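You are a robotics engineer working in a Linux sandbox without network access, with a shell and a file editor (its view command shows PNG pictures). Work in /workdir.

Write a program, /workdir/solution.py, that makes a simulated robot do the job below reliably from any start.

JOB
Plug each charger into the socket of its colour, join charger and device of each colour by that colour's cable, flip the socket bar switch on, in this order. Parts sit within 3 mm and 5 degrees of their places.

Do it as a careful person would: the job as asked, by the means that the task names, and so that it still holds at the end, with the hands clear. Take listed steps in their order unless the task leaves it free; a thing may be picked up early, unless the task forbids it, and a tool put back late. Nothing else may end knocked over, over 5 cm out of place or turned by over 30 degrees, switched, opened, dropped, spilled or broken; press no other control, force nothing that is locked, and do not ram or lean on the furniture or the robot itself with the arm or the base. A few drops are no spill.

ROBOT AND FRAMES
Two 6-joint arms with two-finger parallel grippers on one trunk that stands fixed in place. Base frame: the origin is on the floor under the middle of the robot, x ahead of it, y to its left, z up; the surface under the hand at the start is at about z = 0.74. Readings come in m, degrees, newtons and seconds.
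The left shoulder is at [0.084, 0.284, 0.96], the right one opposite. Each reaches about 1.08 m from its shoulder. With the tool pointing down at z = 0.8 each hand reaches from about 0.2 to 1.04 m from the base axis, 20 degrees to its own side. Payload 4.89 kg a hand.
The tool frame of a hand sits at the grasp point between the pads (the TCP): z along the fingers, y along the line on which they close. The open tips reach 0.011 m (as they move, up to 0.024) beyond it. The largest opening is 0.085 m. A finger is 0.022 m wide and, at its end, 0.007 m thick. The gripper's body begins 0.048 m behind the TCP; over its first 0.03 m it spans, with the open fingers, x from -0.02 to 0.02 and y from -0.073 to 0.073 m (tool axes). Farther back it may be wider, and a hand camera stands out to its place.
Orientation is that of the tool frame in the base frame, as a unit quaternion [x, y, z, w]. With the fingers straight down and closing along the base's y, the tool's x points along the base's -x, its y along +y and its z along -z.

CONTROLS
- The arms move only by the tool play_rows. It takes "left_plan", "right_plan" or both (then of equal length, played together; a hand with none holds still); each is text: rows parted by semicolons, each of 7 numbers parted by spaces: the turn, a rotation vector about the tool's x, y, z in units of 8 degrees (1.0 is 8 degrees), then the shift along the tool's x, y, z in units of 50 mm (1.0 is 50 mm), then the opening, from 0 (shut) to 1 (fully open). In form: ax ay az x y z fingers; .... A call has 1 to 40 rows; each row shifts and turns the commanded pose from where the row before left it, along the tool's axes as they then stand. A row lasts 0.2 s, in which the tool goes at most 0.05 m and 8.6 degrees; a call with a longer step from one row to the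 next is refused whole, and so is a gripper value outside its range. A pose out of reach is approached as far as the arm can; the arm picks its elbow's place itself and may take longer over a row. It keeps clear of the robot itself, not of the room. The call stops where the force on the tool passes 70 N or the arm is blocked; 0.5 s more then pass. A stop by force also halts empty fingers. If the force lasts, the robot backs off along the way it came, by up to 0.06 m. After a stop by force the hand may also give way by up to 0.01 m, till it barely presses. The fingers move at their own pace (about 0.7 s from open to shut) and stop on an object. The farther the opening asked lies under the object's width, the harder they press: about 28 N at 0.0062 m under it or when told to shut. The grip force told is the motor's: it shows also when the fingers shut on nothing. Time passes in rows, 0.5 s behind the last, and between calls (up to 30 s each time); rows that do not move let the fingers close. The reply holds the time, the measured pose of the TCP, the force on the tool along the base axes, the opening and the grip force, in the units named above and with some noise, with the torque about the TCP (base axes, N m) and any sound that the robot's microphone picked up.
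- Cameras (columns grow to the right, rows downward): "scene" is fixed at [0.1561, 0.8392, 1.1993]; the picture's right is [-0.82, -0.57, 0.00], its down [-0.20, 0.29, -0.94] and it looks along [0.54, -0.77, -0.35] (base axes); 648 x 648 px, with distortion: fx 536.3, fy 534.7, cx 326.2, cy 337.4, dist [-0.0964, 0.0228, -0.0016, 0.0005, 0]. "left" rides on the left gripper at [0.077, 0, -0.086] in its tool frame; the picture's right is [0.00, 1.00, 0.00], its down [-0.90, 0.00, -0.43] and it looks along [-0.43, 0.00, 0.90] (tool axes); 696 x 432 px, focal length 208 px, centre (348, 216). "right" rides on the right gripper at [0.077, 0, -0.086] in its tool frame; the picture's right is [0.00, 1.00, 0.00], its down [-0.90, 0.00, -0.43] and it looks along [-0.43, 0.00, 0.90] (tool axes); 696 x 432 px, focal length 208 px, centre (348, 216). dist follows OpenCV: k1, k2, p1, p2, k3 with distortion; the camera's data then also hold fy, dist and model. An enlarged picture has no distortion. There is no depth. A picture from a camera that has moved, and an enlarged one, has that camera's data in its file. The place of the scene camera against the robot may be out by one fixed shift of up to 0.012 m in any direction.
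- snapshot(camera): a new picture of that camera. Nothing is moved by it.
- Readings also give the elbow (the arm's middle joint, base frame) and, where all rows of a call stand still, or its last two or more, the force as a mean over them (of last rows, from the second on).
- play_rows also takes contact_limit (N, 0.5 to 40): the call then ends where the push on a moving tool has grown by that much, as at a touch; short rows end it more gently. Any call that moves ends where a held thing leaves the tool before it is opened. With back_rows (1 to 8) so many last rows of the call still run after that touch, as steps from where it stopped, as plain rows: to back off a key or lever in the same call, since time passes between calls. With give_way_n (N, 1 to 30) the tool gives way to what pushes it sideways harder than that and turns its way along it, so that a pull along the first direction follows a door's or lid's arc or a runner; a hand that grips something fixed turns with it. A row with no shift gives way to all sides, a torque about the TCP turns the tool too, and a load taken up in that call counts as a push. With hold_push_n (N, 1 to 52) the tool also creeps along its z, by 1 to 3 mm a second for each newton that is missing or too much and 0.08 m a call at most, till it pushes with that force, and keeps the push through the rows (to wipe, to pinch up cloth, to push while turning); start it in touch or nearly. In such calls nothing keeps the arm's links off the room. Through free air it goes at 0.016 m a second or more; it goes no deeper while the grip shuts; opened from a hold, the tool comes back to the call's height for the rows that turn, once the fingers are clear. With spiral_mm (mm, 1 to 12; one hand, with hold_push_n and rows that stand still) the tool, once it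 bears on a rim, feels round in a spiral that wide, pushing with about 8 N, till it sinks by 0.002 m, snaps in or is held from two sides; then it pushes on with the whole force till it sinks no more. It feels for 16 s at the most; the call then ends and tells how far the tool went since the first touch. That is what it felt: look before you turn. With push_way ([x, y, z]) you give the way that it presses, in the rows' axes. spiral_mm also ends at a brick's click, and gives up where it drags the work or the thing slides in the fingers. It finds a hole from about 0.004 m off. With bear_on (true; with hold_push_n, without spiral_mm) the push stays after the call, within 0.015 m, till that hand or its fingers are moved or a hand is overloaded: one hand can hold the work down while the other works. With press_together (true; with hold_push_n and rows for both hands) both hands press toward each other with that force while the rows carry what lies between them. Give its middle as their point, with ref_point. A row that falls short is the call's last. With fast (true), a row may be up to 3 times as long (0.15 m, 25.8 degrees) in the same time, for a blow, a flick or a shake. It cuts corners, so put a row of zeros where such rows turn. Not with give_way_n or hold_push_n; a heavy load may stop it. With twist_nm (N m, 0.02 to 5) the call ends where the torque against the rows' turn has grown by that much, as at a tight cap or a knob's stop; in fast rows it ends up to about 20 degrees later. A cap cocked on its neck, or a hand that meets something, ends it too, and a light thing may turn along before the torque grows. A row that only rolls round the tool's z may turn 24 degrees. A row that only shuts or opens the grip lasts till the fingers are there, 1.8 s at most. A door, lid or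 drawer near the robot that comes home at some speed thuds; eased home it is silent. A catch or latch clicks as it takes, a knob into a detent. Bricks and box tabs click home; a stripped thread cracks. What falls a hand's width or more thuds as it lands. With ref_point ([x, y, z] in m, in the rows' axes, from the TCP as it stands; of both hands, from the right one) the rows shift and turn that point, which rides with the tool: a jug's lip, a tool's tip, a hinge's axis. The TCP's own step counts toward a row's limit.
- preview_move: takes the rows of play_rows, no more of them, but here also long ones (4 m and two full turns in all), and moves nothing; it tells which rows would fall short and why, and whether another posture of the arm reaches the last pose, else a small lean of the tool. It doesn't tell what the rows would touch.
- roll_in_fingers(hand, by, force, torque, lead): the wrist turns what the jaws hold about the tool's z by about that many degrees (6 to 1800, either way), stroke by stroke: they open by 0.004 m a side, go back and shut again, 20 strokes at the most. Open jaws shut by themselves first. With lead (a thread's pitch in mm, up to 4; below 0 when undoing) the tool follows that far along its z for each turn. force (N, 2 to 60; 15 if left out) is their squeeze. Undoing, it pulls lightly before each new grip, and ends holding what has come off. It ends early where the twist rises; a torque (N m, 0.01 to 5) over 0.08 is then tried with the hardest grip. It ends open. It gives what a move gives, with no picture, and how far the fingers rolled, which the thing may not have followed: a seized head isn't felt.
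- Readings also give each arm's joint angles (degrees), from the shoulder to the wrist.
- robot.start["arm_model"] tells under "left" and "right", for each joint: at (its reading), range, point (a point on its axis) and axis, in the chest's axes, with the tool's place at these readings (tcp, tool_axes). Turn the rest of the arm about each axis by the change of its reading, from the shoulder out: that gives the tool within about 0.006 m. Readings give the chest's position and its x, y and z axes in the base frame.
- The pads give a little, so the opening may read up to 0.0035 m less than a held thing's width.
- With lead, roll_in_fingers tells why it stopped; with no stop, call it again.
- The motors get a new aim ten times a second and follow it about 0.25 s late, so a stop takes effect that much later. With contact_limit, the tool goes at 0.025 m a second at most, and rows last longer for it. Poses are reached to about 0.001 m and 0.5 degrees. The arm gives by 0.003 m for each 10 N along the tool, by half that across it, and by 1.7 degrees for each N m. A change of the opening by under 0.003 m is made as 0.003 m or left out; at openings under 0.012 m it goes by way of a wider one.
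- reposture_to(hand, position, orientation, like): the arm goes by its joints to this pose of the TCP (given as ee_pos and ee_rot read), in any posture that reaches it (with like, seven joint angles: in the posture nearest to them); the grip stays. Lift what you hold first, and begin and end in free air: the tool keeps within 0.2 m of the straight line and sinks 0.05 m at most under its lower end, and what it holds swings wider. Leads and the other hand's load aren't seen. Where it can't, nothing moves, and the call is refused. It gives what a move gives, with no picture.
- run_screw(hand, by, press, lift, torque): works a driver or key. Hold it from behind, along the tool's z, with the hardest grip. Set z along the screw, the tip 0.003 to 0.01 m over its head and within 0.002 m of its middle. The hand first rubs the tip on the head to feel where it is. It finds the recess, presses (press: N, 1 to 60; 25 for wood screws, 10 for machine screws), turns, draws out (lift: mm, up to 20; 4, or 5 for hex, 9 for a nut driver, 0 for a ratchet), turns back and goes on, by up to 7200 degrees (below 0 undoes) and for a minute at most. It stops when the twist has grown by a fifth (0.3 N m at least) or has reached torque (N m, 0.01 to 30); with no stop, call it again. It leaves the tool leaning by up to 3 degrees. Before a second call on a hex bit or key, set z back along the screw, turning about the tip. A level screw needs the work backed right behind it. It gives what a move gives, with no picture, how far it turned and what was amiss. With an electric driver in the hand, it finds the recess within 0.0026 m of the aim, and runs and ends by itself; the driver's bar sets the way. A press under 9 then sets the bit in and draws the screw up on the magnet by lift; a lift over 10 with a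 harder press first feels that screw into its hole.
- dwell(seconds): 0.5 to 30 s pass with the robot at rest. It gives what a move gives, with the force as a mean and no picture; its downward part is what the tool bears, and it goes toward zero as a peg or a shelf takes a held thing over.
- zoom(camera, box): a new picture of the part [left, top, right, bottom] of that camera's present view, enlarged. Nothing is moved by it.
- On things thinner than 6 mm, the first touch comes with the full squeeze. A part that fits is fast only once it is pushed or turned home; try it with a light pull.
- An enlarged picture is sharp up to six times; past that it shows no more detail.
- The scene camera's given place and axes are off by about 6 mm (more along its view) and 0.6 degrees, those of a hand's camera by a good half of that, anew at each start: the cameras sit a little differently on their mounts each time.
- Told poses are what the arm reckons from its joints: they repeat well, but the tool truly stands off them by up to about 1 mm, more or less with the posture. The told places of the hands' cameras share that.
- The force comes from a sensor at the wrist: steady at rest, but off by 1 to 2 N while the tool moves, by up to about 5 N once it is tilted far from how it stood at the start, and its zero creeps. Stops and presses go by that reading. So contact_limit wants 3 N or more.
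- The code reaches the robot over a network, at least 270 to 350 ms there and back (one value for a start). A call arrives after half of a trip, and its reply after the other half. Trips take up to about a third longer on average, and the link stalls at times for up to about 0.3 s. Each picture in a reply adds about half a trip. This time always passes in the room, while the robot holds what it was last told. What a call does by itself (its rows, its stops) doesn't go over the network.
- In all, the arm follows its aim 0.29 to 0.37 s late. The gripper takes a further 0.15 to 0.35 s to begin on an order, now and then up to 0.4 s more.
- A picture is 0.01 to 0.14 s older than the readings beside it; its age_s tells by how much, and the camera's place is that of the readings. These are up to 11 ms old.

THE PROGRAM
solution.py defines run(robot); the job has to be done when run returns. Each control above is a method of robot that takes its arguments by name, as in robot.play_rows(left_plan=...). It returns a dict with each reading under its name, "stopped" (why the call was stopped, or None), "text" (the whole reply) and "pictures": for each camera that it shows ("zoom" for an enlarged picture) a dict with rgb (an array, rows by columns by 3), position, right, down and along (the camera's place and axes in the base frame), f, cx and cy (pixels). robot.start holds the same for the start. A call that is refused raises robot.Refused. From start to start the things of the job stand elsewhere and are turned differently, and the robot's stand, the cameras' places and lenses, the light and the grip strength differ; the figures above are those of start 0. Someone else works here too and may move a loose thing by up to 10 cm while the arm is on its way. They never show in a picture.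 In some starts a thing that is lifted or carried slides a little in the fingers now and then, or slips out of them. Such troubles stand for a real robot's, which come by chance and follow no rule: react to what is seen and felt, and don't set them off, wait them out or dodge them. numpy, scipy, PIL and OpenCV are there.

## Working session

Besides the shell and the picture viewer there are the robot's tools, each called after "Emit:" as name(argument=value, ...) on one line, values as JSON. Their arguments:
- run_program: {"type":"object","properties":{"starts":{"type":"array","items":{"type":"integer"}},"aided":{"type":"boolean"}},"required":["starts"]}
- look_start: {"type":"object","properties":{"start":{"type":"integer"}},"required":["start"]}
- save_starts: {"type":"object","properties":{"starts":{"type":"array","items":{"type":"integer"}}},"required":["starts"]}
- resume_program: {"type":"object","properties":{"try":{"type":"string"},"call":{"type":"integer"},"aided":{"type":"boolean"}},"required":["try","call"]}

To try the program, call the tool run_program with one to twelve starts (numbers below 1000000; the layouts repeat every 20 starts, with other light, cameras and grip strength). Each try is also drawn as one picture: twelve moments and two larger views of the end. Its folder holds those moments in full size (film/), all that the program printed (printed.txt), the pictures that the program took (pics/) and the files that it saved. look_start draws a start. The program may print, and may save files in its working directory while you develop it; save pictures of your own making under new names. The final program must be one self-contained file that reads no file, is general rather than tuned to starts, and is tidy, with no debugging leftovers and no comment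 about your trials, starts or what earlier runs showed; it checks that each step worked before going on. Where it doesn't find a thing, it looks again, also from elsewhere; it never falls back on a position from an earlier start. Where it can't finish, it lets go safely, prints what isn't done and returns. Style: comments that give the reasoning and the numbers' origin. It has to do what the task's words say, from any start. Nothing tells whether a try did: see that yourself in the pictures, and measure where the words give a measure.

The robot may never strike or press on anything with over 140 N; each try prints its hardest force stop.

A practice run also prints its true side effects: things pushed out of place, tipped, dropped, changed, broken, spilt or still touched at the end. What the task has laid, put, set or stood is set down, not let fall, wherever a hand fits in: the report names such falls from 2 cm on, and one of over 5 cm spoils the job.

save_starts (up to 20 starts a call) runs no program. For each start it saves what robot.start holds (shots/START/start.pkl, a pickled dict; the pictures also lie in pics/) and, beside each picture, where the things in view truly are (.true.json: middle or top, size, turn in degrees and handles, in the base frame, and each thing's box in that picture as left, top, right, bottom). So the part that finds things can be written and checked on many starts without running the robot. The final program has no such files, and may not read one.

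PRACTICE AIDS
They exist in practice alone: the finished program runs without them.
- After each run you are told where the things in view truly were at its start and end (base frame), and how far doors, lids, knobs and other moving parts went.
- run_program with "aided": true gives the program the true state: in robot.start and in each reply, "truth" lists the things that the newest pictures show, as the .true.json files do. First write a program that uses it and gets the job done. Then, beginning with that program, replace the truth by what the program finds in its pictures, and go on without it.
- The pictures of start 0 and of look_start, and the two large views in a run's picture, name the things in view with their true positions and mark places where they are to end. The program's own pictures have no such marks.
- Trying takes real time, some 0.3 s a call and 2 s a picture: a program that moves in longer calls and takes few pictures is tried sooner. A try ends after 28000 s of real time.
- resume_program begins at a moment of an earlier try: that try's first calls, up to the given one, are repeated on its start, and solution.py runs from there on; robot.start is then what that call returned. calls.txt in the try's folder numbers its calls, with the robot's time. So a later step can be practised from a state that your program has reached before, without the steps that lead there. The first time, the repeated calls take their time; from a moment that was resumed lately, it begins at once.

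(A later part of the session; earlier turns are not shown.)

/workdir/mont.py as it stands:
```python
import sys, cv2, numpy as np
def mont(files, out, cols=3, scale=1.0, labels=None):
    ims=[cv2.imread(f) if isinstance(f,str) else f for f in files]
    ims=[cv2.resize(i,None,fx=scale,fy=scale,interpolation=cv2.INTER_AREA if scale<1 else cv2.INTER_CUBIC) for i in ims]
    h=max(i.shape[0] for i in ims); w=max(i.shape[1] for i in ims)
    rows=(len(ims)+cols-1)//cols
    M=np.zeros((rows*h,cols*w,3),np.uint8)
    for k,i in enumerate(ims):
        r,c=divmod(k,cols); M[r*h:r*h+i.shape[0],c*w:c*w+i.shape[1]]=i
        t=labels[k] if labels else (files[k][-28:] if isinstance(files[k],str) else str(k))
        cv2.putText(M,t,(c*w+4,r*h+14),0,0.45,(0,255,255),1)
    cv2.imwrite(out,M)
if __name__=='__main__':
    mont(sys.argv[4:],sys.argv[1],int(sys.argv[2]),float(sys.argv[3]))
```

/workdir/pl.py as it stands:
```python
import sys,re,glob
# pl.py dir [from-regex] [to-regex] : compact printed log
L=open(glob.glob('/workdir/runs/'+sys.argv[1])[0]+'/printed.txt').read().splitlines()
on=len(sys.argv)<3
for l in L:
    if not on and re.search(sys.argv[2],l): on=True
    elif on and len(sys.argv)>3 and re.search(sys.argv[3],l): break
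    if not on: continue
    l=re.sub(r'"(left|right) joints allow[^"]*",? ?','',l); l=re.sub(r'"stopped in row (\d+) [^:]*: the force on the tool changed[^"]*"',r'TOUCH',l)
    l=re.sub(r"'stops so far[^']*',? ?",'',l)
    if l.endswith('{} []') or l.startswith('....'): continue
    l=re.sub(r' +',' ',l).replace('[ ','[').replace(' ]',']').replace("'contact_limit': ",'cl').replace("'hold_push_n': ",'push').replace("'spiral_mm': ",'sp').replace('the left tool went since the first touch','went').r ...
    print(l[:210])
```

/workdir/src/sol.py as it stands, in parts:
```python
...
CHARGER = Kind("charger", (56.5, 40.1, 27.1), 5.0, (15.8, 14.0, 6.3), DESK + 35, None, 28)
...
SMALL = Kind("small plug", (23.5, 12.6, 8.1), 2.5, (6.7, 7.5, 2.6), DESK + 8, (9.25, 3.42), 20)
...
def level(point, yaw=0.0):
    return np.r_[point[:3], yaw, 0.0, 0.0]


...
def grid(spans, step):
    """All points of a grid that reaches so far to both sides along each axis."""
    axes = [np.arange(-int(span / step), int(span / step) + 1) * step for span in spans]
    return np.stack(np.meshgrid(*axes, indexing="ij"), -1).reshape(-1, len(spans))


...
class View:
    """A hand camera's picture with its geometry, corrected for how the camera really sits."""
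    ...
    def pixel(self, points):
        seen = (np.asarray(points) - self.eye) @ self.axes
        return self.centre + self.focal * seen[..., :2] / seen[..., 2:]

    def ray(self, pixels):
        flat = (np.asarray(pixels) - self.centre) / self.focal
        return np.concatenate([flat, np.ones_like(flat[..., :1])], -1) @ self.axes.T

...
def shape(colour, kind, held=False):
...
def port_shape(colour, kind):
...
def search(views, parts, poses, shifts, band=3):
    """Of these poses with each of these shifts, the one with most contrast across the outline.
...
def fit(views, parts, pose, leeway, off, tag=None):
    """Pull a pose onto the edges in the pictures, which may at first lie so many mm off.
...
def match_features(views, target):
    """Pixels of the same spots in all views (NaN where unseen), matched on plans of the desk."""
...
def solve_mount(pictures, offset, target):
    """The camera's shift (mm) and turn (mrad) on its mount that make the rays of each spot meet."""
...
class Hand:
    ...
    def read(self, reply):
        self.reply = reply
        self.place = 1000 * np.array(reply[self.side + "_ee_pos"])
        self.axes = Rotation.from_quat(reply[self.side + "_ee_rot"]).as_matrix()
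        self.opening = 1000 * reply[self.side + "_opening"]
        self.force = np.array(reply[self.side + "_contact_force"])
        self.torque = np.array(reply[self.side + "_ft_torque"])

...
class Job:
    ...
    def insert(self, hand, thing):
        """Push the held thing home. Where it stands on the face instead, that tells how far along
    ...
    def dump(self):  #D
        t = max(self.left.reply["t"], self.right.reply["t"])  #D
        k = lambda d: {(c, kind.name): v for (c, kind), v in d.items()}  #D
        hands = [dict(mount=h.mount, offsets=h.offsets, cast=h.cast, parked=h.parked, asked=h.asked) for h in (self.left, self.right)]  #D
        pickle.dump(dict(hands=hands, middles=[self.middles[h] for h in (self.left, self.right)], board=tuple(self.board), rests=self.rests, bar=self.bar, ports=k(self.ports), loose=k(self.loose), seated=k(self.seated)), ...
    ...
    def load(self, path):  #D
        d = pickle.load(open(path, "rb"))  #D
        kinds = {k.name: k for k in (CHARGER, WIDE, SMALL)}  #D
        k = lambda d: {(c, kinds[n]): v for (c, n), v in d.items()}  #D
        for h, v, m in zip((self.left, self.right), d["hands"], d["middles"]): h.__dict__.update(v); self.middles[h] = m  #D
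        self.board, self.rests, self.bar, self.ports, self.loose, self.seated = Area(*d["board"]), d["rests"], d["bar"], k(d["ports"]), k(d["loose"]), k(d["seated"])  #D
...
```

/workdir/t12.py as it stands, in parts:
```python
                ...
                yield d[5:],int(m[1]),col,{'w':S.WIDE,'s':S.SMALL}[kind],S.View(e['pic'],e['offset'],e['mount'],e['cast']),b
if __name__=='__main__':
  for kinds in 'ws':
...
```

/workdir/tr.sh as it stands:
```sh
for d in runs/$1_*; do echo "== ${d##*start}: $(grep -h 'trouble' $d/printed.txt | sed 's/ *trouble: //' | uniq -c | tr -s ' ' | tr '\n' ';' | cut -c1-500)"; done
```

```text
................................................................................................................................................................................................................................................................................................................................................................................................................................................................................................................................................................................................................................................................................................................................................................................................................................................................................................................................................................................................................................................................................................................................................................................................................................................................................................................................................................................................................................................................................................................................................................................................................................................................................................................................................................................................................................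..........................................................................................................................................................................................................................................................................................................................................................................................................................................................................................................................................................................................

start 73: the program ran to its end; ended at 856 s after 409 calls; force stops 0; side effects: none; picture: runs/027_start73/film.png
truly, at the start (base frame, m): red charger middle [0.714, 0.306, 0.775], turned -177.0 degrees; green charger middle [0.718, 0.226, 0.775], turned -177.0 degrees; yellow charger middle [0.619, 0.301, 0.775], turned -177.0 degrees; purple charger middle [0.623, 0.221, 0.775], turned -177.0 degrees; red cable middle [0.684, -0.07, 0.746]; red wide plug middle [0.664, 0.094, 0.748], turned 91.0 degrees; red small plug middle [0.704, 0.093, 0.748], turned 88.0 degrees; green cable middle [0.6, -0.07, 0.746]; green wide plug middle [0.58, 0.094, 0.748], turned 91.0 degrees; green small plug middle [0.62, 0.093, 0.748], turned 87.0 degrees; yellow cable middle [0.684, -0.44, 0.746]; yellow wide plug middle [0.664, -0.276, 0.748], turned 91.0 degrees; yellow small plug middle [0.704, -0.277, 0.748], turned 89.0 degrees; purple cable middle [0.6, -0.44, 0.746]; purple wide plug middle [0.58, -0.276, 0.748], turned 91.0 degrees; purple small plug middle [0.62, -0.277, 0.748], turned 89.0 degrees
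truly, at the end (base frame, m): red charger middle [0.845, 0.362, 0.781], turned -3.0 degrees; green charger middle [0.845, 0.21, 0.781], turned -46.0 degrees; yellow charger middle [0.845, 0.134, 0.781], turned 2.0 degrees; purple charger middle [0.845, 0.286, 0.781], turned -3.0 degrees; red cable middle [0.659, 0.186, 0.765]; red wide plug middle [0.798, 0.362, 0.781], turned -39.0 degrees; red small plug middle [0.758, 0.011, 0.775], turned 14.0 degrees; green cable middle [0.666, 0.058, 0.765]; green wide plug middle [0.798, 0.21, 0.781], turned -1.0 degrees; green small plug middle [0.751, -0.178, 0.775], turned 64.0 degrees; yellow cable middle [0.65, -0.079, 0.762]; yellow wide plug middle [0.798, 0.134, 0.781], turned 17.0 degrees; yellow small plug middle [0.747, -0.273, 0.782], turned 39.0 degrees; purple cable middle [0.641, 0.1, 0.765]; purple wide plug middle [0.798, 0.286, 0.781], turned 21.0 degrees; purple small plug middle [0.755, -0.084, 0.785], turned 4.0 degrees
 asked; the commanded pose now lies on the row's line, as far along as the tool got"]
   fit 104 rocker [887.2 248.7 821.9   0.   -6.7   0. ] 0.90
END True 12 855.7 {} 
..............................................................................................................................................................................................................................................................................................................................................................................................................................................................................................................................................................................................................................................................................................................................................................................................................................................................................................................................................................................................................................................................................................................................................................................................................................................................................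............................................................................................................................................................................................................................................................................................................................................................................................................................................................................................................................................................................................................................................................................................................................................................................................................................................................................................................................................................................................................................................................................................................................................

start 74: the program ran to its end; ended at 100 s after 52 calls; force stops 0; side effects: none; picture: runs/027_start74/film.png
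truly, at the start (base frame, m): red charger middle [0.776, 0.351, 0.775], turned 171.0 degrees; green charger middle [0.764, 0.272, 0.775], turned 171.0 degrees; yellow charger middle [0.682, 0.366, 0.775], turned 171.0 degrees; purple charger middle [0.67, 0.286, 0.775], turned 171.0 degrees; red cable middle [0.734, -0.02, 0.746]; red wide plug middle [0.714, 0.144, 0.748], turned 91.0 degrees; red small plug middle [0.754, 0.143, 0.748], turned 88.0 degrees; green cable middle [0.65, -0.02, 0.746]; green wide plug middle [0.63, 0.144, 0.748], turned 91.0 degrees; green small plug middle [0.67, 0.143, 0.748], turned 87.0 degrees; yellow cable middle [0.734, -0.39, 0.746]; yellow wide plug middle [0.714, -0.226, 0.748], turned 91.0 degrees; yellow small plug middle [0.754, -0.227, 0.748], turned 89.0 degrees; purple cable middle [0.65, -0.39, 0.746]; purple wide plug middle [0.63, -0.226, 0.748], turned 91.0 degrees; purple small plug middle [0.67, -0.227, 0.748], turned 89.0 degrees
truly, at the end (base frame, m): red charger middle [0.776, 0.351, 0.775], turned 171.0 degrees; green charger middle [0.764, 0.272, 0.775], turned 171.0 degrees; yellow charger middle [0.682, 0.366, 0.775], turned 171.0 degrees; purple charger middle [0.67, 0.286, 0.775], turned 171.0 degrees; red cable middle [0.734, -0.02, 0.746]; red wide plug middle [0.714, 0.144, 0.748], turned 91.0 degrees; red small plug middle [0.754, 0.143, 0.748], turned 88.0 degrees; green cable middle [0.65, -0.02, 0.746]; green wide plug middle [0.63, 0.144, 0.748], turned 91.0 degrees; green small plug middle [0.67, 0.143, 0.748], turned 87.0 degrees; yellow cable middle [0.734, -0.39, 0.746]; yellow wide plug middle [0.714, -0.226, 0.748], turned 91.0 degrees; yellow small plug middle [0.754, -0.227,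 0.748], turned 89.0 degrees; purple cable middle [0.65, -0.39, 0.746]; purple wide plug middle [0.63, -0.226, 0.748], turned 91.0 degrees; purple small plug middle [0.67, -0.227, 0.748], turned 89.0 degrees
red wide plug, yellow wide plug, green wide plug, purple wide plug, red small plug, yellow small plug, green small plug, purple small plug, switch.
END False 0 99.8 {} 
.......................................................................................................................................................................................................................................................................................................................................................................................................................................................................................................................................................................................................................................................................................................................................................................................................................................................................................................................................................................................................................................................................................................................................................................................................................................................................................................................................................................................................................................................................................................................................................................................................................................................................................................................................................................................................................................................................................................................................................................................................................................................................................................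...................................................................................................................................................................................................................................................................................................................

start 62: the program ran to its end; ended at 896 s after 422 calls; force stops 0; side effects: none; picture: runs/027_start62/film.png
truly, at the start (base frame, m): red charger middle [0.752, 0.306, 0.775], turned -179.0 degrees; green charger middle [0.754, 0.226, 0.775], turned -179.0 degrees; yellow charger middle [0.657, 0.303, 0.775], turned -179.0 degrees; purple charger middle [0.659, 0.223, 0.775], turned -179.0 degrees; red cable middle [0.684, -0.07, 0.746]; red wide plug middle [0.664, 0.094, 0.748], turned 91.0 degrees; red small plug middle [0.704, 0.093, 0.748], turned 88.0 degrees; green cable middle [0.6, -0.07, 0.746]; green wide plug middle [0.58, 0.094, 0.748], turned 91.0 degrees; green small plug middle [0.62, 0.093, 0.748], turned 87.0 degrees; yellow cable middle [0.684, -0.44, 0.746]; yellow wide plug middle [0.664, -0.276, 0.748], turned 91.0 degrees; yellow small plug middle [0.704, -0.277, 0.748], turned 89.0 degrees; purple cable middle [0.6, -0.44, 0.746]; purple wide plug middle [0.58, -0.276, 0.748], turned 91.0 degrees; purple small plug middle [0.62, -0.277, 0.748], turned 89.0 degrees
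truly, at the end (base frame, m): red charger middle [0.845, 0.362, 0.781], turned 13.0 degrees; green charger middle [0.845, 0.21, 0.781], turned -23.0 degrees; yellow charger middle [0.845, 0.134, 0.782], turned -65.0 degrees; purple charger middle [0.845, 0.286, 0.781], turned -27.0 degrees; red cable middle [0.662, 0.185, 0.764]; red wide plug middle [0.798, 0.362, 0.781], turned 31.0 degrees; red small plug middle [0.75, 0.007, 0.775], turned -10.0 degrees; green cable middle [0.669, 0.054, 0.765]; green wide plug middle [0.798, 0.21, 0.781], turned 3.0 degrees; green small plug middle [0.751, -0.182, 0.775], turned 70.0 degrees; yellow cable middle [0.653, -0.082, 0.763]; yellow wide plug middle [0.798, 0.134, 0.781], turned -15.0 degrees; yellow small plug middle [0.75, -0.276, 0.782], turned 24.0 degrees; purple cable middle [0.64, 0.097, 0.765]; purple wide plug middle [0.798, 0.286, 0.781], turned -28.0 degrees; purple small plug middle [0.75, -0.088, 0.785], turned 19.0 degrees
 asked; the commanded pose now lies on the row's line, as far along as the tool got"]
   fit 105 rocker [886.1 249.3 820.2   0.1  -5.8   0. ] 0.90
END True 12 895.4 {} 
..........................................................................................................................................................................................................................................................................................................................................................................................................................................................................................................................................................................................................................................................................................................................................................................................................................................................................................................................................................................................................................................................................................................................................................................................................................................................................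................................................................................................................................................................................................................................................................................................................................................................................................................................................................................................................................................................................................................................................................................................................................................................................................................................................................................................................................................................................................................................................................................................................................................

start 65: the program ran to its end; ended at 787 s after 387 calls; force stops 0; side effects: none; picture: runs/027_start65/film.png
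truly, at the start (base frame, m): red charger middle [0.607, 0.35, 0.775], turned -180.0 degrees; green charger middle [0.607, 0.27, 0.775], turned -180.0 degrees; yellow charger middle [0.512, 0.35, 0.775], turned -180.0 degrees; purple charger middle [0.512, 0.27, 0.775], turned 180.0 degrees; red cable middle [0.584, -0.02, 0.746]; red wide plug middle [0.564, 0.144, 0.748], turned 91.0 degrees; red small plug middle [0.604, 0.143, 0.748], turned 88.0 degrees; green cable middle [0.5, -0.02, 0.746]; green wide plug middle [0.48, 0.144, 0.748], turned 91.0 degrees; green small plug middle [0.52, 0.143, 0.748], turned 87.0 degrees; yellow cable middle [0.584, -0.39, 0.746]; yellow wide plug middle [0.564, -0.226, 0.748], turned 91.0 degrees; yellow small plug middle [0.604, -0.227, 0.748], turned 89.0 degrees; purple cable middle [0.5, -0.39, 0.746]; purple wide plug middle [0.48, -0.226, 0.748], turned 91.0 degrees; purple small plug middle [0.52, -0.227, 0.748], turned 89.0 degrees
truly, at the end (base frame, m): red charger middle [0.745, 0.412, 0.781], turned -20.0 degrees; green charger middle [0.745, 0.26, 0.781], turned -29.0 degrees; yellow charger middle [0.745, 0.184, 0.782], turned -77.0 degrees; purple charger middle [0.745, 0.336, 0.782], turned -66.0 degrees; red cable middle [0.563, 0.233, 0.764]; red wide plug middle [0.698, 0.412, 0.78], turned -20.0 degrees; red small plug middle [0.654, 0.054, 0.775], turned -4.0 degrees; green cable middle [0.568, 0.104, 0.766]; green wide plug middle [0.698, 0.26, 0.781], turned 38.0 degrees; green small plug middle [0.649, -0.134, 0.775], turned 14.0 degrees; yellow cable middle [0.551, -0.033, 0.763]; yellow wide plug middle [0.698, 0.184, 0.781], turned -77.0 degrees; yellow small plug middle [0.646, -0.229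, 0.782], turned -3.0 degrees; purple cable middle [0.541, 0.147, 0.765]; purple wide plug middle [0.698, 0.336, 0.781], turned -39.0 degrees; purple small plug middle [0.652, -0.04, 0.785], turned -6.0 degrees
s asked; the commanded pose now lies on the row's line, as far along as the tool got"]
   fit 99 rocker [788.1 298.7 822.5   0.1  -7.2   0. ] 0.97
END True 12 786.6 {} 
....................................................................................................................................................................................................................................................................................................................................................................................................................................................................................................................................................................................................................................................................................................................................................................................................................................................................................................................................................................................................................................................................................................................................................................................................................................................................................................................................................................................................................................................................................................................................................................................................................................................................................................................................................................................................................................................................................................................................................................................................................................................................................................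......................................................................................................................................................................................................................................................................................................................
```

```bash
cd /workdir && sh tr.sh 027; python3 pl.py 027_start74 | head -24; python3 pl.py 027_start71 | grep -n -i -B12 -A14 "70 N\|overload\|passes\|force stop\|too" | cut -c1-230 | head -60
```

```text
== 61: 
== 62: 
== 64: 
== 65: 
== 69: 
== 71: 
== 72: 
== 73: 
== 74:  3 the opening for the yellow charger is not to be seen;
== 77: 
== 79: 
== 80:  1 a finger met something beside the red charger;
middles [841. 208.] [781. -128.3]
 mount [4.6 -10.1 2.9 -21. -15.6 -1.4] [1.3 1.7 -0.6] [116 76 26 58 53 69]
 mount [4. -1.7 1.5 -2.9 -11.9 -1.5] [-0.1 0.7 -0.6] [205 88 32 46 27 65]
board Area(pose=array([876.5, -84.5, 768. , 0 , 0 , 0.]), half=array([92., 195.])) [801. 59.5 778. 0 0. 0.] [801. -226.5 778. 0 0. 0.] [803. -131.3 778. 0 0. 0.] [803. -35.8 778. 0 0. 0.] 6169
loose rw[714 142 748 90] yw[713 -227 748 89] pw[630 -226 748 90] rs[753 140 748 90] ys[753 -226 748 90] gs[670 140 748 90] ps[669 -226 748 90]
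loose rw[718 142 748 90] yw[713 -227 748 89] pw[630 -226 748 90] rs[758 141 748 90] ys[753 -226 748 90] gs[674 142 748 90] ps[669 -226 748 90] rc[770 351 778 -8] yc[677 363 780 -8] gc[759 274 776 -8] pc[665 286
 fit 18 port [914.4 186.7 779.9 0.7 0 -0.1] 0.39
 trouble: the opening for the yellow charger is not to be seen
loose rw[717 142 748 90] yw[713 -227 748 89] pw[630 -226 748 90] rs[757 140 748 89] ys[753 -226 748 90] gs[674 142 748 90] ps[669 -226 748 90] rc[770 352 778 -9] yc[677 363 780 -8] gc[758 272 775 -9] pc[665 286
 fit 21 port [914.6 186.5 780. 0 0 -0.7] 0.44
 trouble: the opening for the yellow charger is not to be seen
loose rw[720 142 748 90] yw[720 -238 748 89] pw[630 -226 748 90] rs[760 141 748 90] ys[762 -238 748 90] gs[674 136 748 90] ps[669 -226 748 90] rc[772 352 776 -9] yc[676 363 778 -8] gc[760 273 777 -8] pc[664 286
 fit 24 port [914.6 187. 779.7 0 0 -0.7] 0.32
 trouble: the opening for the yellow charger is not to be seen
Stopped: the opening for the yellow charger is not to be seen. Not done: red charger, yellow charger, green charger, purple charger, red wide plug, yellow wide plug, green wide plug, purple wide plug, red small
END False 0 99.8 {} 
109- r t 296.9 [897.5 3.2 796.2] [-107.9 -37.9 0.1] F [1.2 -0.2 -2.4] o 0.0 {cl5} [TOUCH]
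110- r t 300.0 [898.2 1.6 794.2] [-107.4 -38.9 0.9] F [-6. -4.1 32.9] o 0.0 {push34, 'bear_on': True} []
111- believed [722.9 56.5 776.5 0.1 -0.2 -0.3]
112- fit 50 held [722.5 56.7 776.5 0.1 0.7 -0.3] 0.86
113- held [-0.4 0.3 0 0. 0.9 0.] 0.86
114- fit 50 slot [749.5 56.5 776.3 0 0. 0.] 1.00
115- l t 305.1 [730.2 57. 796.4] [-0.7 -1.6 -0.] F [-1.1 0.1 1.1] o 12.4 {cl4} [TOUCH]
116- tip t [0.9 0.4 -0.3] 1 False [0.1 0 -0.2]
117- l t 307.0 [730.7 56.8 796.5] [-0.6 -1.9 0.2] F [-7.6 3.1 2.1] o 12.4 {push9} ['holder [-5.2 -3.6 32.5] [898.3 1.6 794.2]']
118- tip l [1.3 0.3 -0.3] 8 False [0.2 -0.3 0.1]
119- l t 310.1 [733.5 57.3 796.8] [-0.7 -2.5 0.3] F [-18.4 2.6 3.] o 12.4 {push20} ['holder [0.2 -3.5 33.1] [899.9 1.3 794.2]']
120- tip p [3.9 0.8 -0.2] 18 False [0.1 -0.9 0.2]
121: l t 312.8 [743.2 57.5 796.7] [-0.6 -2.6 0.6] F [-5.3 2.2 3.5] o 12.4 {push26.0} ['heard: snap', 'stopped in row 8 (right hand): the force on the tool passed its limit at 70 N (the readings are from after the s
122- tip p [13.6 1.2 -0.3] 5 True [0.2 -1. 0.4]
123- missed right [820. -290. 950.] [1.7 -0.2 6.1]
124- missed right [330. -420. 1010.] [0.5 -1.9 0.6]
125-===== purple small plug 0 right t 325.4
126- fit 52 port [752.8 -35.2 783.6 0 0. 0.7] 1.00
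127- fit 54 lying [619.6 -226.4 746.6 90.1 0.3 -0.7] 0.86
128- r t 347.3 [620.5 -229.6 767.4] [90. 0 0.] F [0.6 0 0.6] o 19.1 {cl5} [TOUCH]
129- floor at -0.5500000000000682
130- closed 12.4 [619. -229.3 768.4] [90. 0.2 0.]
131- carry [619. -226.4 699.3 -35.2] 790.05
132- believed [698.4 -35. 790.5 0.2 0.3 -0.2]
133- fit 55 held [698.4 -35.1 790.5 0 0.9 -0.2] 0.83
134- held [0. -0.1 0 -0.3 0.6 0.] 0.83
135- rest [897.1 15.8 793.7]
```

```bash
cd /workdir && python3 - <<'E'
import cv2,glob
from mont import mont
import pickle
L=pickle.load(open('runs/027_start74/log.pkl','rb'))
f=sorted(glob.glob('runs/027_start74/fit_*port*'))
im=cv2.imread(f[0]); h,w=im.shape[:2]
mont([L[15]['pic']['rgb'][...,::-1].copy(),L[16]['pic']['rgb'][...,::-1].copy(),im[:,:w//2].copy(),im[:,w//2:].copy()],'v/a.png',2,1,['survey','port','fit','fit'])
print(L[16]['cast'])
E
python3 pl.py 027_start71 "===== red small" "===== purple small" | cut -c1-330; cat runs/027_*/printed.txt | grep mount | cut -c1-70
```

```text
[0.95522388 0.98540146 1.05760369]
===== red small plug 0 left t 260.4
 fit 46 port [750. 56.4 776.3 0 0. 0.1] 1.00
 fit 48 lying [704.2 142.8 748.4 89.8 0.8 -3.8] 0.88
 l t 278.3 [704.5 139.6 767.7] [89.8 0 -0.2] F [-0.5 -0.1 1.1] o 19.5 {cl5} [TOUCH]
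 floor at -0.6110673126781876
 closed 12.4 [704.3 139.5 768.7] [89.8 -0.3 0.2]
 carry [704.3 142.8 696.5 56.4] 790.05
 believed [696.4 57.1 790.7 0 -0.2 0.1]
 fit 49 held [695.9 56.7 790.7 0.8 0.2 0.1] 0.83
 held [-0.6 -0.4 0 0.8 0.4 0.] 0.83
 rest [897.1 4.2 793.7]
 r t 296.9 [897.5 3.2 796.2] [-107.9 -37.9 0.1] F [1.2 -0.2 -2.4] o 0.0 {cl5} [TOUCH]
 r t 300.0 [898.2 1.6 794.2] [-107.4 -38.9 0.9] F [-6. -4.1 32.9] o 0.0 {push34, 'bear_on': True} []
 believed [722.9 56.5 776.5 0.1 -0.2 -0.3]
 fit 50 held [722.5 56.7 776.5 0.1 0.7 -0.3] 0.86
 held [-0.4 0.3 0 0. 0.9 0.] 0.86
 fit 50 slot [749.5 56.5 776.3 0 0. 0.] 1.00
 l t 305.1 [730.2 57. 796.4] [-0.7 -1.6 -0.] F [-1.1 0.1 1.1] o 12.4 {cl4} [TOUCH]
 tip t [0.9 0.4 -0.3] 1 False [0.1 0 -0.2]
 l t 307.0 [730.7 56.8 796.5] [-0.6 -1.9 0.2] F [-7.6 3.1 2.1] o 12.4 {push9} ['holder [-5.2 -3.6 32.5] [898.3 1.6 794.2]']
 tip l [1.3 0.3 -0.3] 8 False [0.2 -0.3 0.1]
 l t 310.1 [733.5 57.3 796.8] [-0.7 -2.5 0.3] F [-18.4 2.6 3.] o 12.4 {push20} ['holder [0.2 -3.5 33.1] [899.9 1.3 794.2]']
 tip p [3.9 0.8 -0.2] 18 False [0.1 -0.9 0.2]
 l t 312.8 [743.2 57.5 796.7] [-0.6 -2.6 0.6] F [-5.3 2.2 3.5] o 12.4 {push26.0} ['heard: snap', 'stopped in row 8 (right hand): the force on the tool passed its limit at 70 N (the readings are from after the s
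 tip p [13.6 1.2 -0.3] 5 True [0.2 -1. 0.4]
 missed right [820. -290. 950.] [1.7 -0.2 6.1]
 missed right [330. -420. 1010.] [0.5 -1.9 0.6]
   mount [-2.   0.5 -2.9  6.5  0.4  2.3] [-0.5  2.  -0.7] [144  81  25
   mount [-2.8  6.3 -1.1  7.6  4.  -3.8] [-0.6  0.1 -0.7] [229 105  32
   mount [-1.4 -3.4 -0.6 -7.3  4.5 -1.8] [-1.3  0.7 -0.6] [246 133  52
   mount [ 0.5  1.9 -0.6 -2.  -0.1  1.7] [-0.4 -0.4 -0.6] [249 125  28
   mount [ 1.5  0.6  1.3  0.8  2.3 -6. ] [ 0.1  1.7 -0.6] [230 100  59
   mount [-1.5  0.4  6.8  1.3 -3.8  8.4] [-0.5  0.3 -0.5] [258 132  46
   mount [-1.8 -0.1 -1.8  2.6  5.   6.3] [ 1.6 -0.1 -0.6] [129  92  33
   mount [ 3.1  1.6  3.5  4.7  5.  -4.6] [ 0.6  0.4 -0.6] [122  55  26
   mount [ 0.5 -0.8 -2.7 -7.4 -8.3  2.7] [-0.1 -1.4 -0.6] [180  96  40
   mount [-2.4 -0.1 -0.3 -2.9 -3.3 -1.2] [ 0.6 -0.4 -0.5] [241 113  38
   mount [-0.2  0.8 -1.1 -1.3 -5.2  3.6] [-0.3 -1.3 -0.7] [182  91  38
   mount [ 1.7 -0.6 -0.7 -3.9  2.3 -0. ] [ 0.6 -0.5 -0.5] [247 116  32
   mount [ 1.9 -0.1  4.9 -2.1  6.4 -0.2] [-1.6 -0.8 -0.8] [287 154  61
   mount [ 6.   3.9 -7.3 -5.1 -6.8 -0. ] [-0.1 -0.9 -0.6] [190  91  31
   mount [-0.7 -1.3 -8.   5.9  0.5 -0.5] [-0.2 -1.9 -0.7] [148  87  58
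   mount [-3.1 -0.9  2.9  6.1  2.6 -0.2] [ 0.9 -0.4 -0.7] [230 116  29
   mount [  4.6 -10.1   2.9 -21.  -15.6  -1.4] [ 1.3  1.7 -0.6] [116  
   mount [  4.   -1.7   1.5  -2.9 -11.9  -1.5] [-0.1  0.7 -0.6] [205  
   mount [ 1.2 -0.6 -3.2  4.7 -3.   8.1] [-1.5  1.  -0.6] [165  82  53
   mount [ 3.2 -2.1  7.2 -9.7 -9.6 -4.5] [-0.4 -0.4 -0.8] [257 128  34
   mount [-0.4 -2.3  3.1  6.2  4.3 -2. ] [-0.9 -0.9 -0.5] [192 101  59
   mount [ 2.3 -3.2 -3.9  9.1 -4.6 -0.3] [ 0.3 -0.7 -0.6] [191 110  25
   mount [ 0.9 -1.3  7.5 -6.5  3.7 -5.6] [-1.5 -0.8 -0.9] [201 109  36
   mount [ 0.  -1.  -0.4 -1.6 -0.3 -0.8] [ 0.  -1.  -0.9] [234 117  28
```

View /workdir/v/a.png

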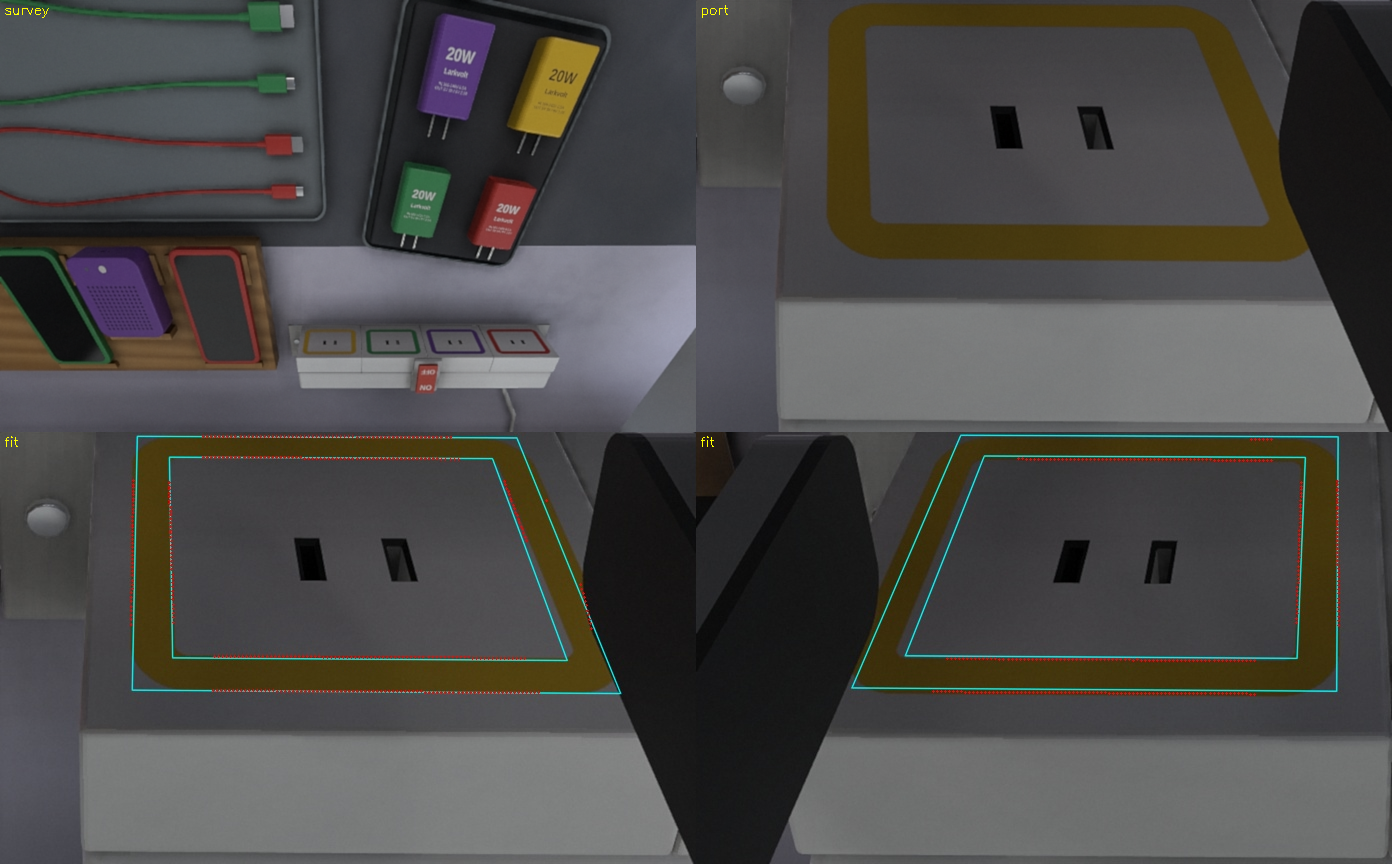

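```bash
cd /workdir && cat > t21.py <<'E'
import sys,pickle,glob,re,numpy as np
sys.path.insert(0,'src'); import sol
from sol import *
from mont import mont
L=pickle.load(open('runs/027_start74/log.pkl','rb'))
cal=[l for l in L if l['tag']=='cal' and l['side']=='left']; print(len(cal))
target=np.array([801,208,765.]); off=cal[-1]['offset']
pics=[l['pic'] for l in cal]
m=solve_mount(pics,off,target)
views=[View(p,off,m,None) for p in pics]; tr=match_features([View(p,off,np.zeros(6),None) for p in pics],target)
def misses(mount,tracks):
        views=[View(p,off,mount,None) for p in pics]; seen, pixels = ~np.isnan(tracks[..., 0]), np.nan_to_num(tracks)
        rays = np.stack([view.ray(pixels[:, i]) for i, view in enumerate(views)], 1)
        rays /= np.linalg.norm(rays, axis=2, keepdims=True)
        across = (np.eye(3) - rays[..., None] * rays[..., None, :]) * seen[..., None, None]
        pull = np.einsum("tvij,vj->ti", across, [view.eye for view in views])
        spots = np.linalg.solve(across.sum(1) + 1e-9 * np.eye(3), pull[..., None])[..., 0]
        return (np.stack([view.pixel(spots) for view in views], 1) - pixels) * seen[..., None], spots
o,sp=misses(m,tr); good=abs(o).max((1,2))<1.2; print(len(tr),good.sum(),np.sqrt((o[good]**2).sum()/(~np.isnan(tr[good])).sum()))
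ims=[]
for i,p in enumerate(pics):
    im=p['rgb'][...,::-1].copy()
    for t,g in zip(tr,good):
        if not np.isnan(t[i,0]): cv2.circle(im,tuple(np.rint(t[i]).astype(int)),2,(0,255,0) if g else (0,0,255),-1)
    ims.append(im)
mont(ims,'v/a.png',3,.72,[str(i) for i in range(6)])
P=[l for l in L if l['tag']=='port']
for name,mm in ('solved',m),('zero',np.zeros(6)),('half',m/2):
    for k in 0,2,4:
        vs=[View(l['pic'],off,mm,l['cast']) for l in P[k:k+2]]; parts=port_shape('yellow',CHARGER)
        g=np.array([914,186,780,0,0,0.]); p=search(vs,parts,[g],grid((8,8,6),1.0)); p,s=fit(vs,parts,p,[3,3,3,0,0,1],1)
        print(name,p,'%.2f'%s,[fit([v],parts,p,[3,3,3,3,3,3],1) for v in vs] if k==0 else '')
E
python3 t21.py
```

```text
6
   mount [  4.6 -10.1   2.9 -21.  -15.6  -1.4] [ 1.3  1.7 -0.6] [116  76  26  58  53  69]
363 116 0.3292710384619403
solved [911.3 186.5 783.3   0.    0.   -0.7] 0.51 [(array([911. , 186.3, 783.4,   0.2,   1.4,  -0.6]), np.float64(0.9263392857142857)), (array([911. , 186.7, 784.2,   0. ,   1.4,  -0.7]), np.float64(0.9665178571428571))]
solved [911.4 186.6 783.6   0.    0.   -0.8] 0.62 
solved [911.3 186.8 783.3   0.    0.   -0.7] 0.57 
zero [916.4 184.7 787.5   0.    0.   -0.1] 0.90 [(array([915.8, 184.4, 788.1,   0.5,   0.2,   0.2]), np.float64(0.9263392857142857)), (array([916.2, 184.8, 788. ,   0.3,   0.2,   0.1]), np.float64(0.9709821428571429))]
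zero [916.1 184.7 787.8   0.    0.   -0.1] 0.86 
zero [916.1 184.8 781.    0.    0.    0.2] 0.28 
half [914.  185.6 785.3   0.    0.   -0.2] 0.57 [(array([913.4, 185.3, 785.7,   0.3,   0.8,  -0.2]), np.float64(0.9263392857142857)), (array([913.6, 185.7, 786.1,   0.2,   0.8,  -0.3]), np.float64(0.9665178571428571))]
half [913.6 185.6 785.9   0.    0.   -0.5] 0.65 
half [913.9 185.8 785.3   0.    0.   -0.4] 0.54 
```

View /workdir/v/a.png

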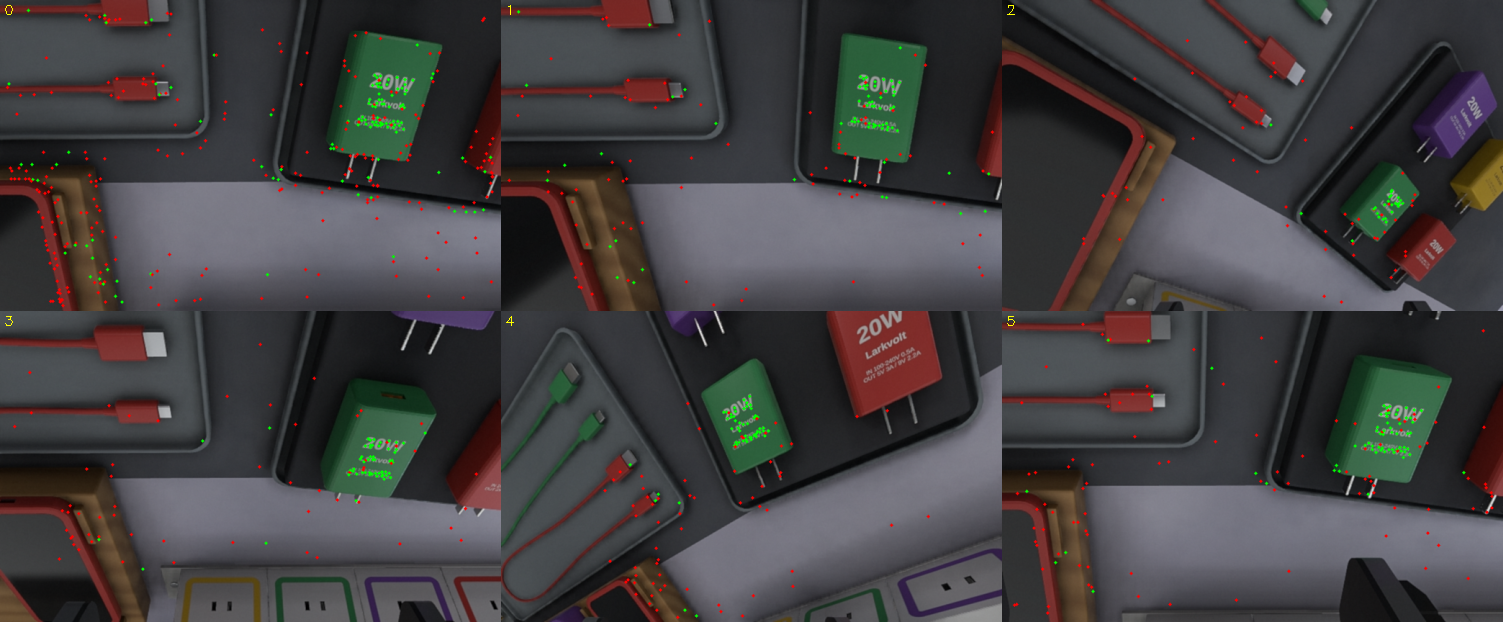

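```bash
cd /workdir && cat > t22.py <<'E'
import sys,pickle,glob,re,os,numpy as np
sys.path.insert(0,'src'); import sol
from sol import *
from multiprocessing import Pool
def prep(d):
    L=pickle.load(open(d+'/log.pkl','rb')); txt=open(d+'/printed.txt').read()
    mids=np.array(re.sub(r'[\[\]]',' ',txt.splitlines()[0][8:]).split(),float).reshape(2,2)
    out={'d':d}
    for side,mid in zip(('left','right'),mids):
        cal=[l for l in L if l['tag']=='cal' and l['side']==side][-6:]
        pics=[l['pic'] for l in cal]; off=cal[-1]['offset']; target=np.r_[mid-[40,0],765]
        tr=match_features([View(p,off,np.zeros(6),None) for p in pics],target)
        old=[l for l in L if l['side']==side][-1]['mount']
        out[side]=dict(pics=[{k:v for k,v in p.items() if k!='rgb'} for p in pics],off=off,target=target,tracks=tr,old=old)
    # edge pictures to judge by: sockets (left) and small ports
    items=[];head=None
    for l in txt.splitlines():
        if l.startswith('====='): head=l.split()
        m=re.match(r'\s*fit (\d+) port \[([^\]]*)\] (\S+)',l)
        if m:
            k=int(m[1]); p=np.array(m[2].split(),float)
            if head is None: items.append((('yellow','green','purple','red')[len(items)%4] if 'start74' not in d else 'yellow','c',L[k-2:k],p))
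            elif head[2]=='small' and head[4]=='0': items.append((head[1],'s',L[k-2:k],p))
    out['items']=items
    return out
if __name__=='__main__':
    with Pool(2) as p: R=p.map(prep,sorted(glob.glob('runs/02[347]_*')))
    pickle.dump(R,open('tmp/cal.pkl','wb')); print(len(R))
E
time python3 t22.py
cat > t23.py <<'E'
import sys,pickle,numpy as np
sys.path.insert(0,'src'); import sol
from sol import *
from multiprocessing import Pool
R=pickle.load(open('tmp/cal.pkl','rb'))
def solve(c,sp,sr,pm=(3,3,4,6,6,6),px=0.4):
    pics,off,tracks=c['pics'],c['off'],c['tracks']; n=len(pics)
    def misses(mounts,tracks):
        views=[View(p,off,m,None) for p,m in zip(pics,mounts)]; seen, pixels = ~np.isnan(tracks[..., 0]), np.nan_to_num(tracks)
        rays = np.stack([view.ray(pixels[:, i]) for i, view in enumerate(views)], 1)
        rays /= np.linalg.norm(rays, axis=2, keepdims=True)
        across = (np.eye(3) - rays[..., None] * rays[..., None, :]) * seen[..., None, None]
        pull = np.einsum("tvij,vj->ti", across, [view.eye for view in views])
        spots = np.linalg.solve(across.sum(1) + 1e-9 * np.eye(3), pull[..., None])[..., 0]
        return (np.stack([view.pixel(spots) for view in views], 1) - pixels) * seen[..., None], spots
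    sc=np.array([sp]*3+[sr]*3)
    def mounts(x): return x[:6]*pm+x[6:].reshape(n,6)*sc
    x=np.zeros(6+6*n)
    for noise, allowed in ((4, 25), (2, 8), (1, 3), (0.5, 1.5), (0.4, 1.2)):
        o,spots=misses(mounts(x),tracks); good=tracks[(abs(o).max((1,2))<allowed)&(abs(spots[:,2]-c['target'][2])<60)]
        seen=~np.isnan(good)
        def costs(x):
            o=misses(mounts(x),good)[0][seen]/noise
            return np.r_[np.sign(o)*np.sqrt(np.log1p(o**2)),x]
        x=least_squares(costs,x,method='lm',xtol=1e-3,ftol=1e-4).x
    return x[:6]*pm,len(good),np.sqrt((x[6:].reshape(n,2,3)**2).mean((0,2)))*[sp,sr]
T={'red':775,'purple':785,'green':775,'yellow':782}
def judge(r,mounts):
    out=[]
    for col,k,ls,p in r['items']:
        side=ls[0]['side']; vs=[View(l['pic'],l['offset'],mounts[side],l['cast']) for l in ls]
        parts=port_shape(col,CHARGER if k=='c' else SMALL); g=level(p,0 if k=='c' else p[3])
        q=search(vs,parts,[g],grid((5,4,5),1.0 if k=='c' else .5)); q,s=fit(vs,parts,q,[3,3,3,0,0,1],1)
        if k=='c': out.append((0,(q[0]-15.3+25)%50-25,(q[1]-{'yellow':184,'green':260,'purple':336,'red':412}[col]+25)%50-25,q[2]-781.5,q[5],s))
        else: out.append((1 if side=='left' else 2,0,0,q[2]-T[col],q[5],s))
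    return out
def one(a):
    i,cfg=a; r=R[i]
    if cfg is None: ms={s:r[s]['old'] for s in('left','right')}; ex=[0,0,0]
    else:
        S={s:solve(r[s],*cfg) for s in('left','right')}; ms={s:S[s][0] for s in S}; ex=[S['left'][1],*S['left'][2]]
    return judge(r,ms),ms,ex
if __name__=='__main__':
  np.set_printoptions(precision=2,suppress=True)
  with Pool(2) as p:
    for cfg in eval(sys.argv[1]):
        O=p.map(one,[(i,cfg) for i in range(len(R))]); A=np.array(sum((o[0] for o in O),[])); M=np.array([m for o in O for m in o[1].values()])
        print(cfg,'mount sd',M.std(0),'max',abs(M).max(0),'extra',np.mean([o[2] for o in O],0))
        for k in 0,1,2:
            a=A[A[:,0]==k][:,1:]; print('   ',k,'mean',a.mean(0),'sd',a.std(0),'worst',abs(a[:,:4]).max(0),a[:,4].min().round(2))
        print('    74:',[o[1]['left'] for o,r in zip(O,R) if r['d'].endswith('74')])
E
time OMP_NUM_THREADS=1 python3 t23.py "[None,(0.1,0.1),(0.3,0.3)]"
```

```text
36
None mount sd [2.23 2.69 3.9  5.9  5.24 4.14] max [ 5.98 10.06 10.04 21.03 15.56 10.53] extra [0. 0. 0.]
    0 mean [-0.99 -0.01 -0.22 -0.04  0.94] sd [0.87 0.7  1.11 0.2  0.09] worst [4.03 2.88 3.06 0.78] 0.51
    1 mean [ 0.    0.    0.14 -0.05  0.91] sd [0.   0.   1.19 0.15 0.14] worst [0.   0.   3.19 0.41] 0.59
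    2 mean [ 0.    0.   -0.69  0.15  0.94] sd [0.   0.   1.27 0.25 0.11] worst [0.   0.   3.71 0.82] 0.6
    74: [array([  4.64, -10.06,   2.91, -21.03, -15.56,  -1.37])]
(0.1, 0.1) mount sd [2.02 2.2  3.87 4.17 3.72 3.79] max [ 5.27  6.81  9.76 10.08 10.76 10.63] extra [190.69   0.07   0.02]
    0 mean [-0.94 -0.06 -0.23 -0.01  0.97] sd [0.56 0.53 0.84 0.1  0.06] worst [2.06 1.4  1.95 0.26] 0.67
    1 mean [ 0.    0.    0.09 -0.04  0.95] sd [0.   0.   0.88 0.14 0.1 ] worst [0.   0.   2.27 0.36] 0.6
    2 mean [ 0.    0.   -0.85  0.16  0.95] sd [0.   0.   1.13 0.23 0.11] worst [0.   0.   3.5  0.76] 0.6
    74: [array([ 0.99, -3.35,  3.5 ,  5.06, -3.62,  3.9 ])]
(0.3, 0.3) mount sd [2.   2.16 3.66 4.33 3.45 3.57] max [ 5.32  6.    9.2  10.01 10.78  9.88] extra [190.92   0.12   0.07]
    0 mean [-0.95  0.05 -0.3  -0.03  0.96] sd [0.51 0.56 0.84 0.13 0.08] worst [2.14 2.02 2.35 0.39] 0.63
    1 mean [ 0.    0.    0.01 -0.06  0.93] sd [0.   0.   0.84 0.15 0.1 ] worst [0.   0.   1.6  0.36] 0.61
    2 mean [ 0.    0.   -0.76  0.14  0.93] sd [0.   0.   1.15 0.26 0.13] worst [0.   0.   4.18 0.83] 0.59
    74: [array([ 0.56, -2.08,  3.18,  8.1 , -2.23,  3.9 ])]
real	1m8.851s
user	1m54.354s
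sys	0m17.367s

real	3m5.238s
user	5m31.915s
sys	0m13.600s
```

```bash
cd /workdir && time OMP_NUM_THREADS=1 python3 t23.py "[(0.15,0.001,(3,3,3,5,5,5)),(0.1,0.001,(3,3,3,4,4,4))]"
```

```text
(0.15, 0.001, (3, 3, 3, 5, 5, 5)) mount sd [2.01 2.2  3.76 4.08 3.51 3.58] max [ 5.25  6.69  9.5   9.89 10.58 10.16] extra [190.78   0.09   0.  ]
    0 mean [-0.95 -0.04 -0.27 -0.01  0.97] sd [0.53 0.53 0.83 0.11 0.06] worst [2.04 1.55 1.83 0.23] 0.67
    1 mean [ 0.    0.    0.05 -0.04  0.95] sd [0.   0.   0.86 0.14 0.1 ] worst [0.   0.   1.98 0.41] 0.6
    2 mean [ 0.    0.   -0.84  0.16  0.95] sd [0.   0.   1.17 0.23 0.11] worst [0.   0.   4.44 0.73] 0.59
    74: [array([ 0.8 , -2.87,  3.41,  6.29, -2.99,  3.95])]
(0.1, 0.001, (3, 3, 3, 4, 4, 4)) mount sd [2.01 2.22 3.83 3.8  3.49 3.62] max [ 5.15  6.99  9.69  9.08 10.52 10.19] extra [190.72   0.07   0.  ]
    0 mean [-0.94 -0.06 -0.24 -0.01  0.97] sd [0.56 0.53 0.84 0.1  0.05] worst [2.08 1.38 2.01 0.26] 0.67
    1 mean [ 0.    0.    0.09 -0.04  0.95] sd [0.   0.   0.87 0.14 0.1 ] worst [0.   0.   2.2  0.36] 0.6
    2 mean [ 0.    0.   -0.83  0.15  0.95] sd [0.   0.   1.14 0.24 0.1 ] worst [0.   0.   3.53 0.76] 0.6
    74: [array([ 1.02, -3.54,  3.48,  4.39, -3.64,  3.64])]
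real	2m38.197s
user	4m46.808s
sys	0m8.498s
```

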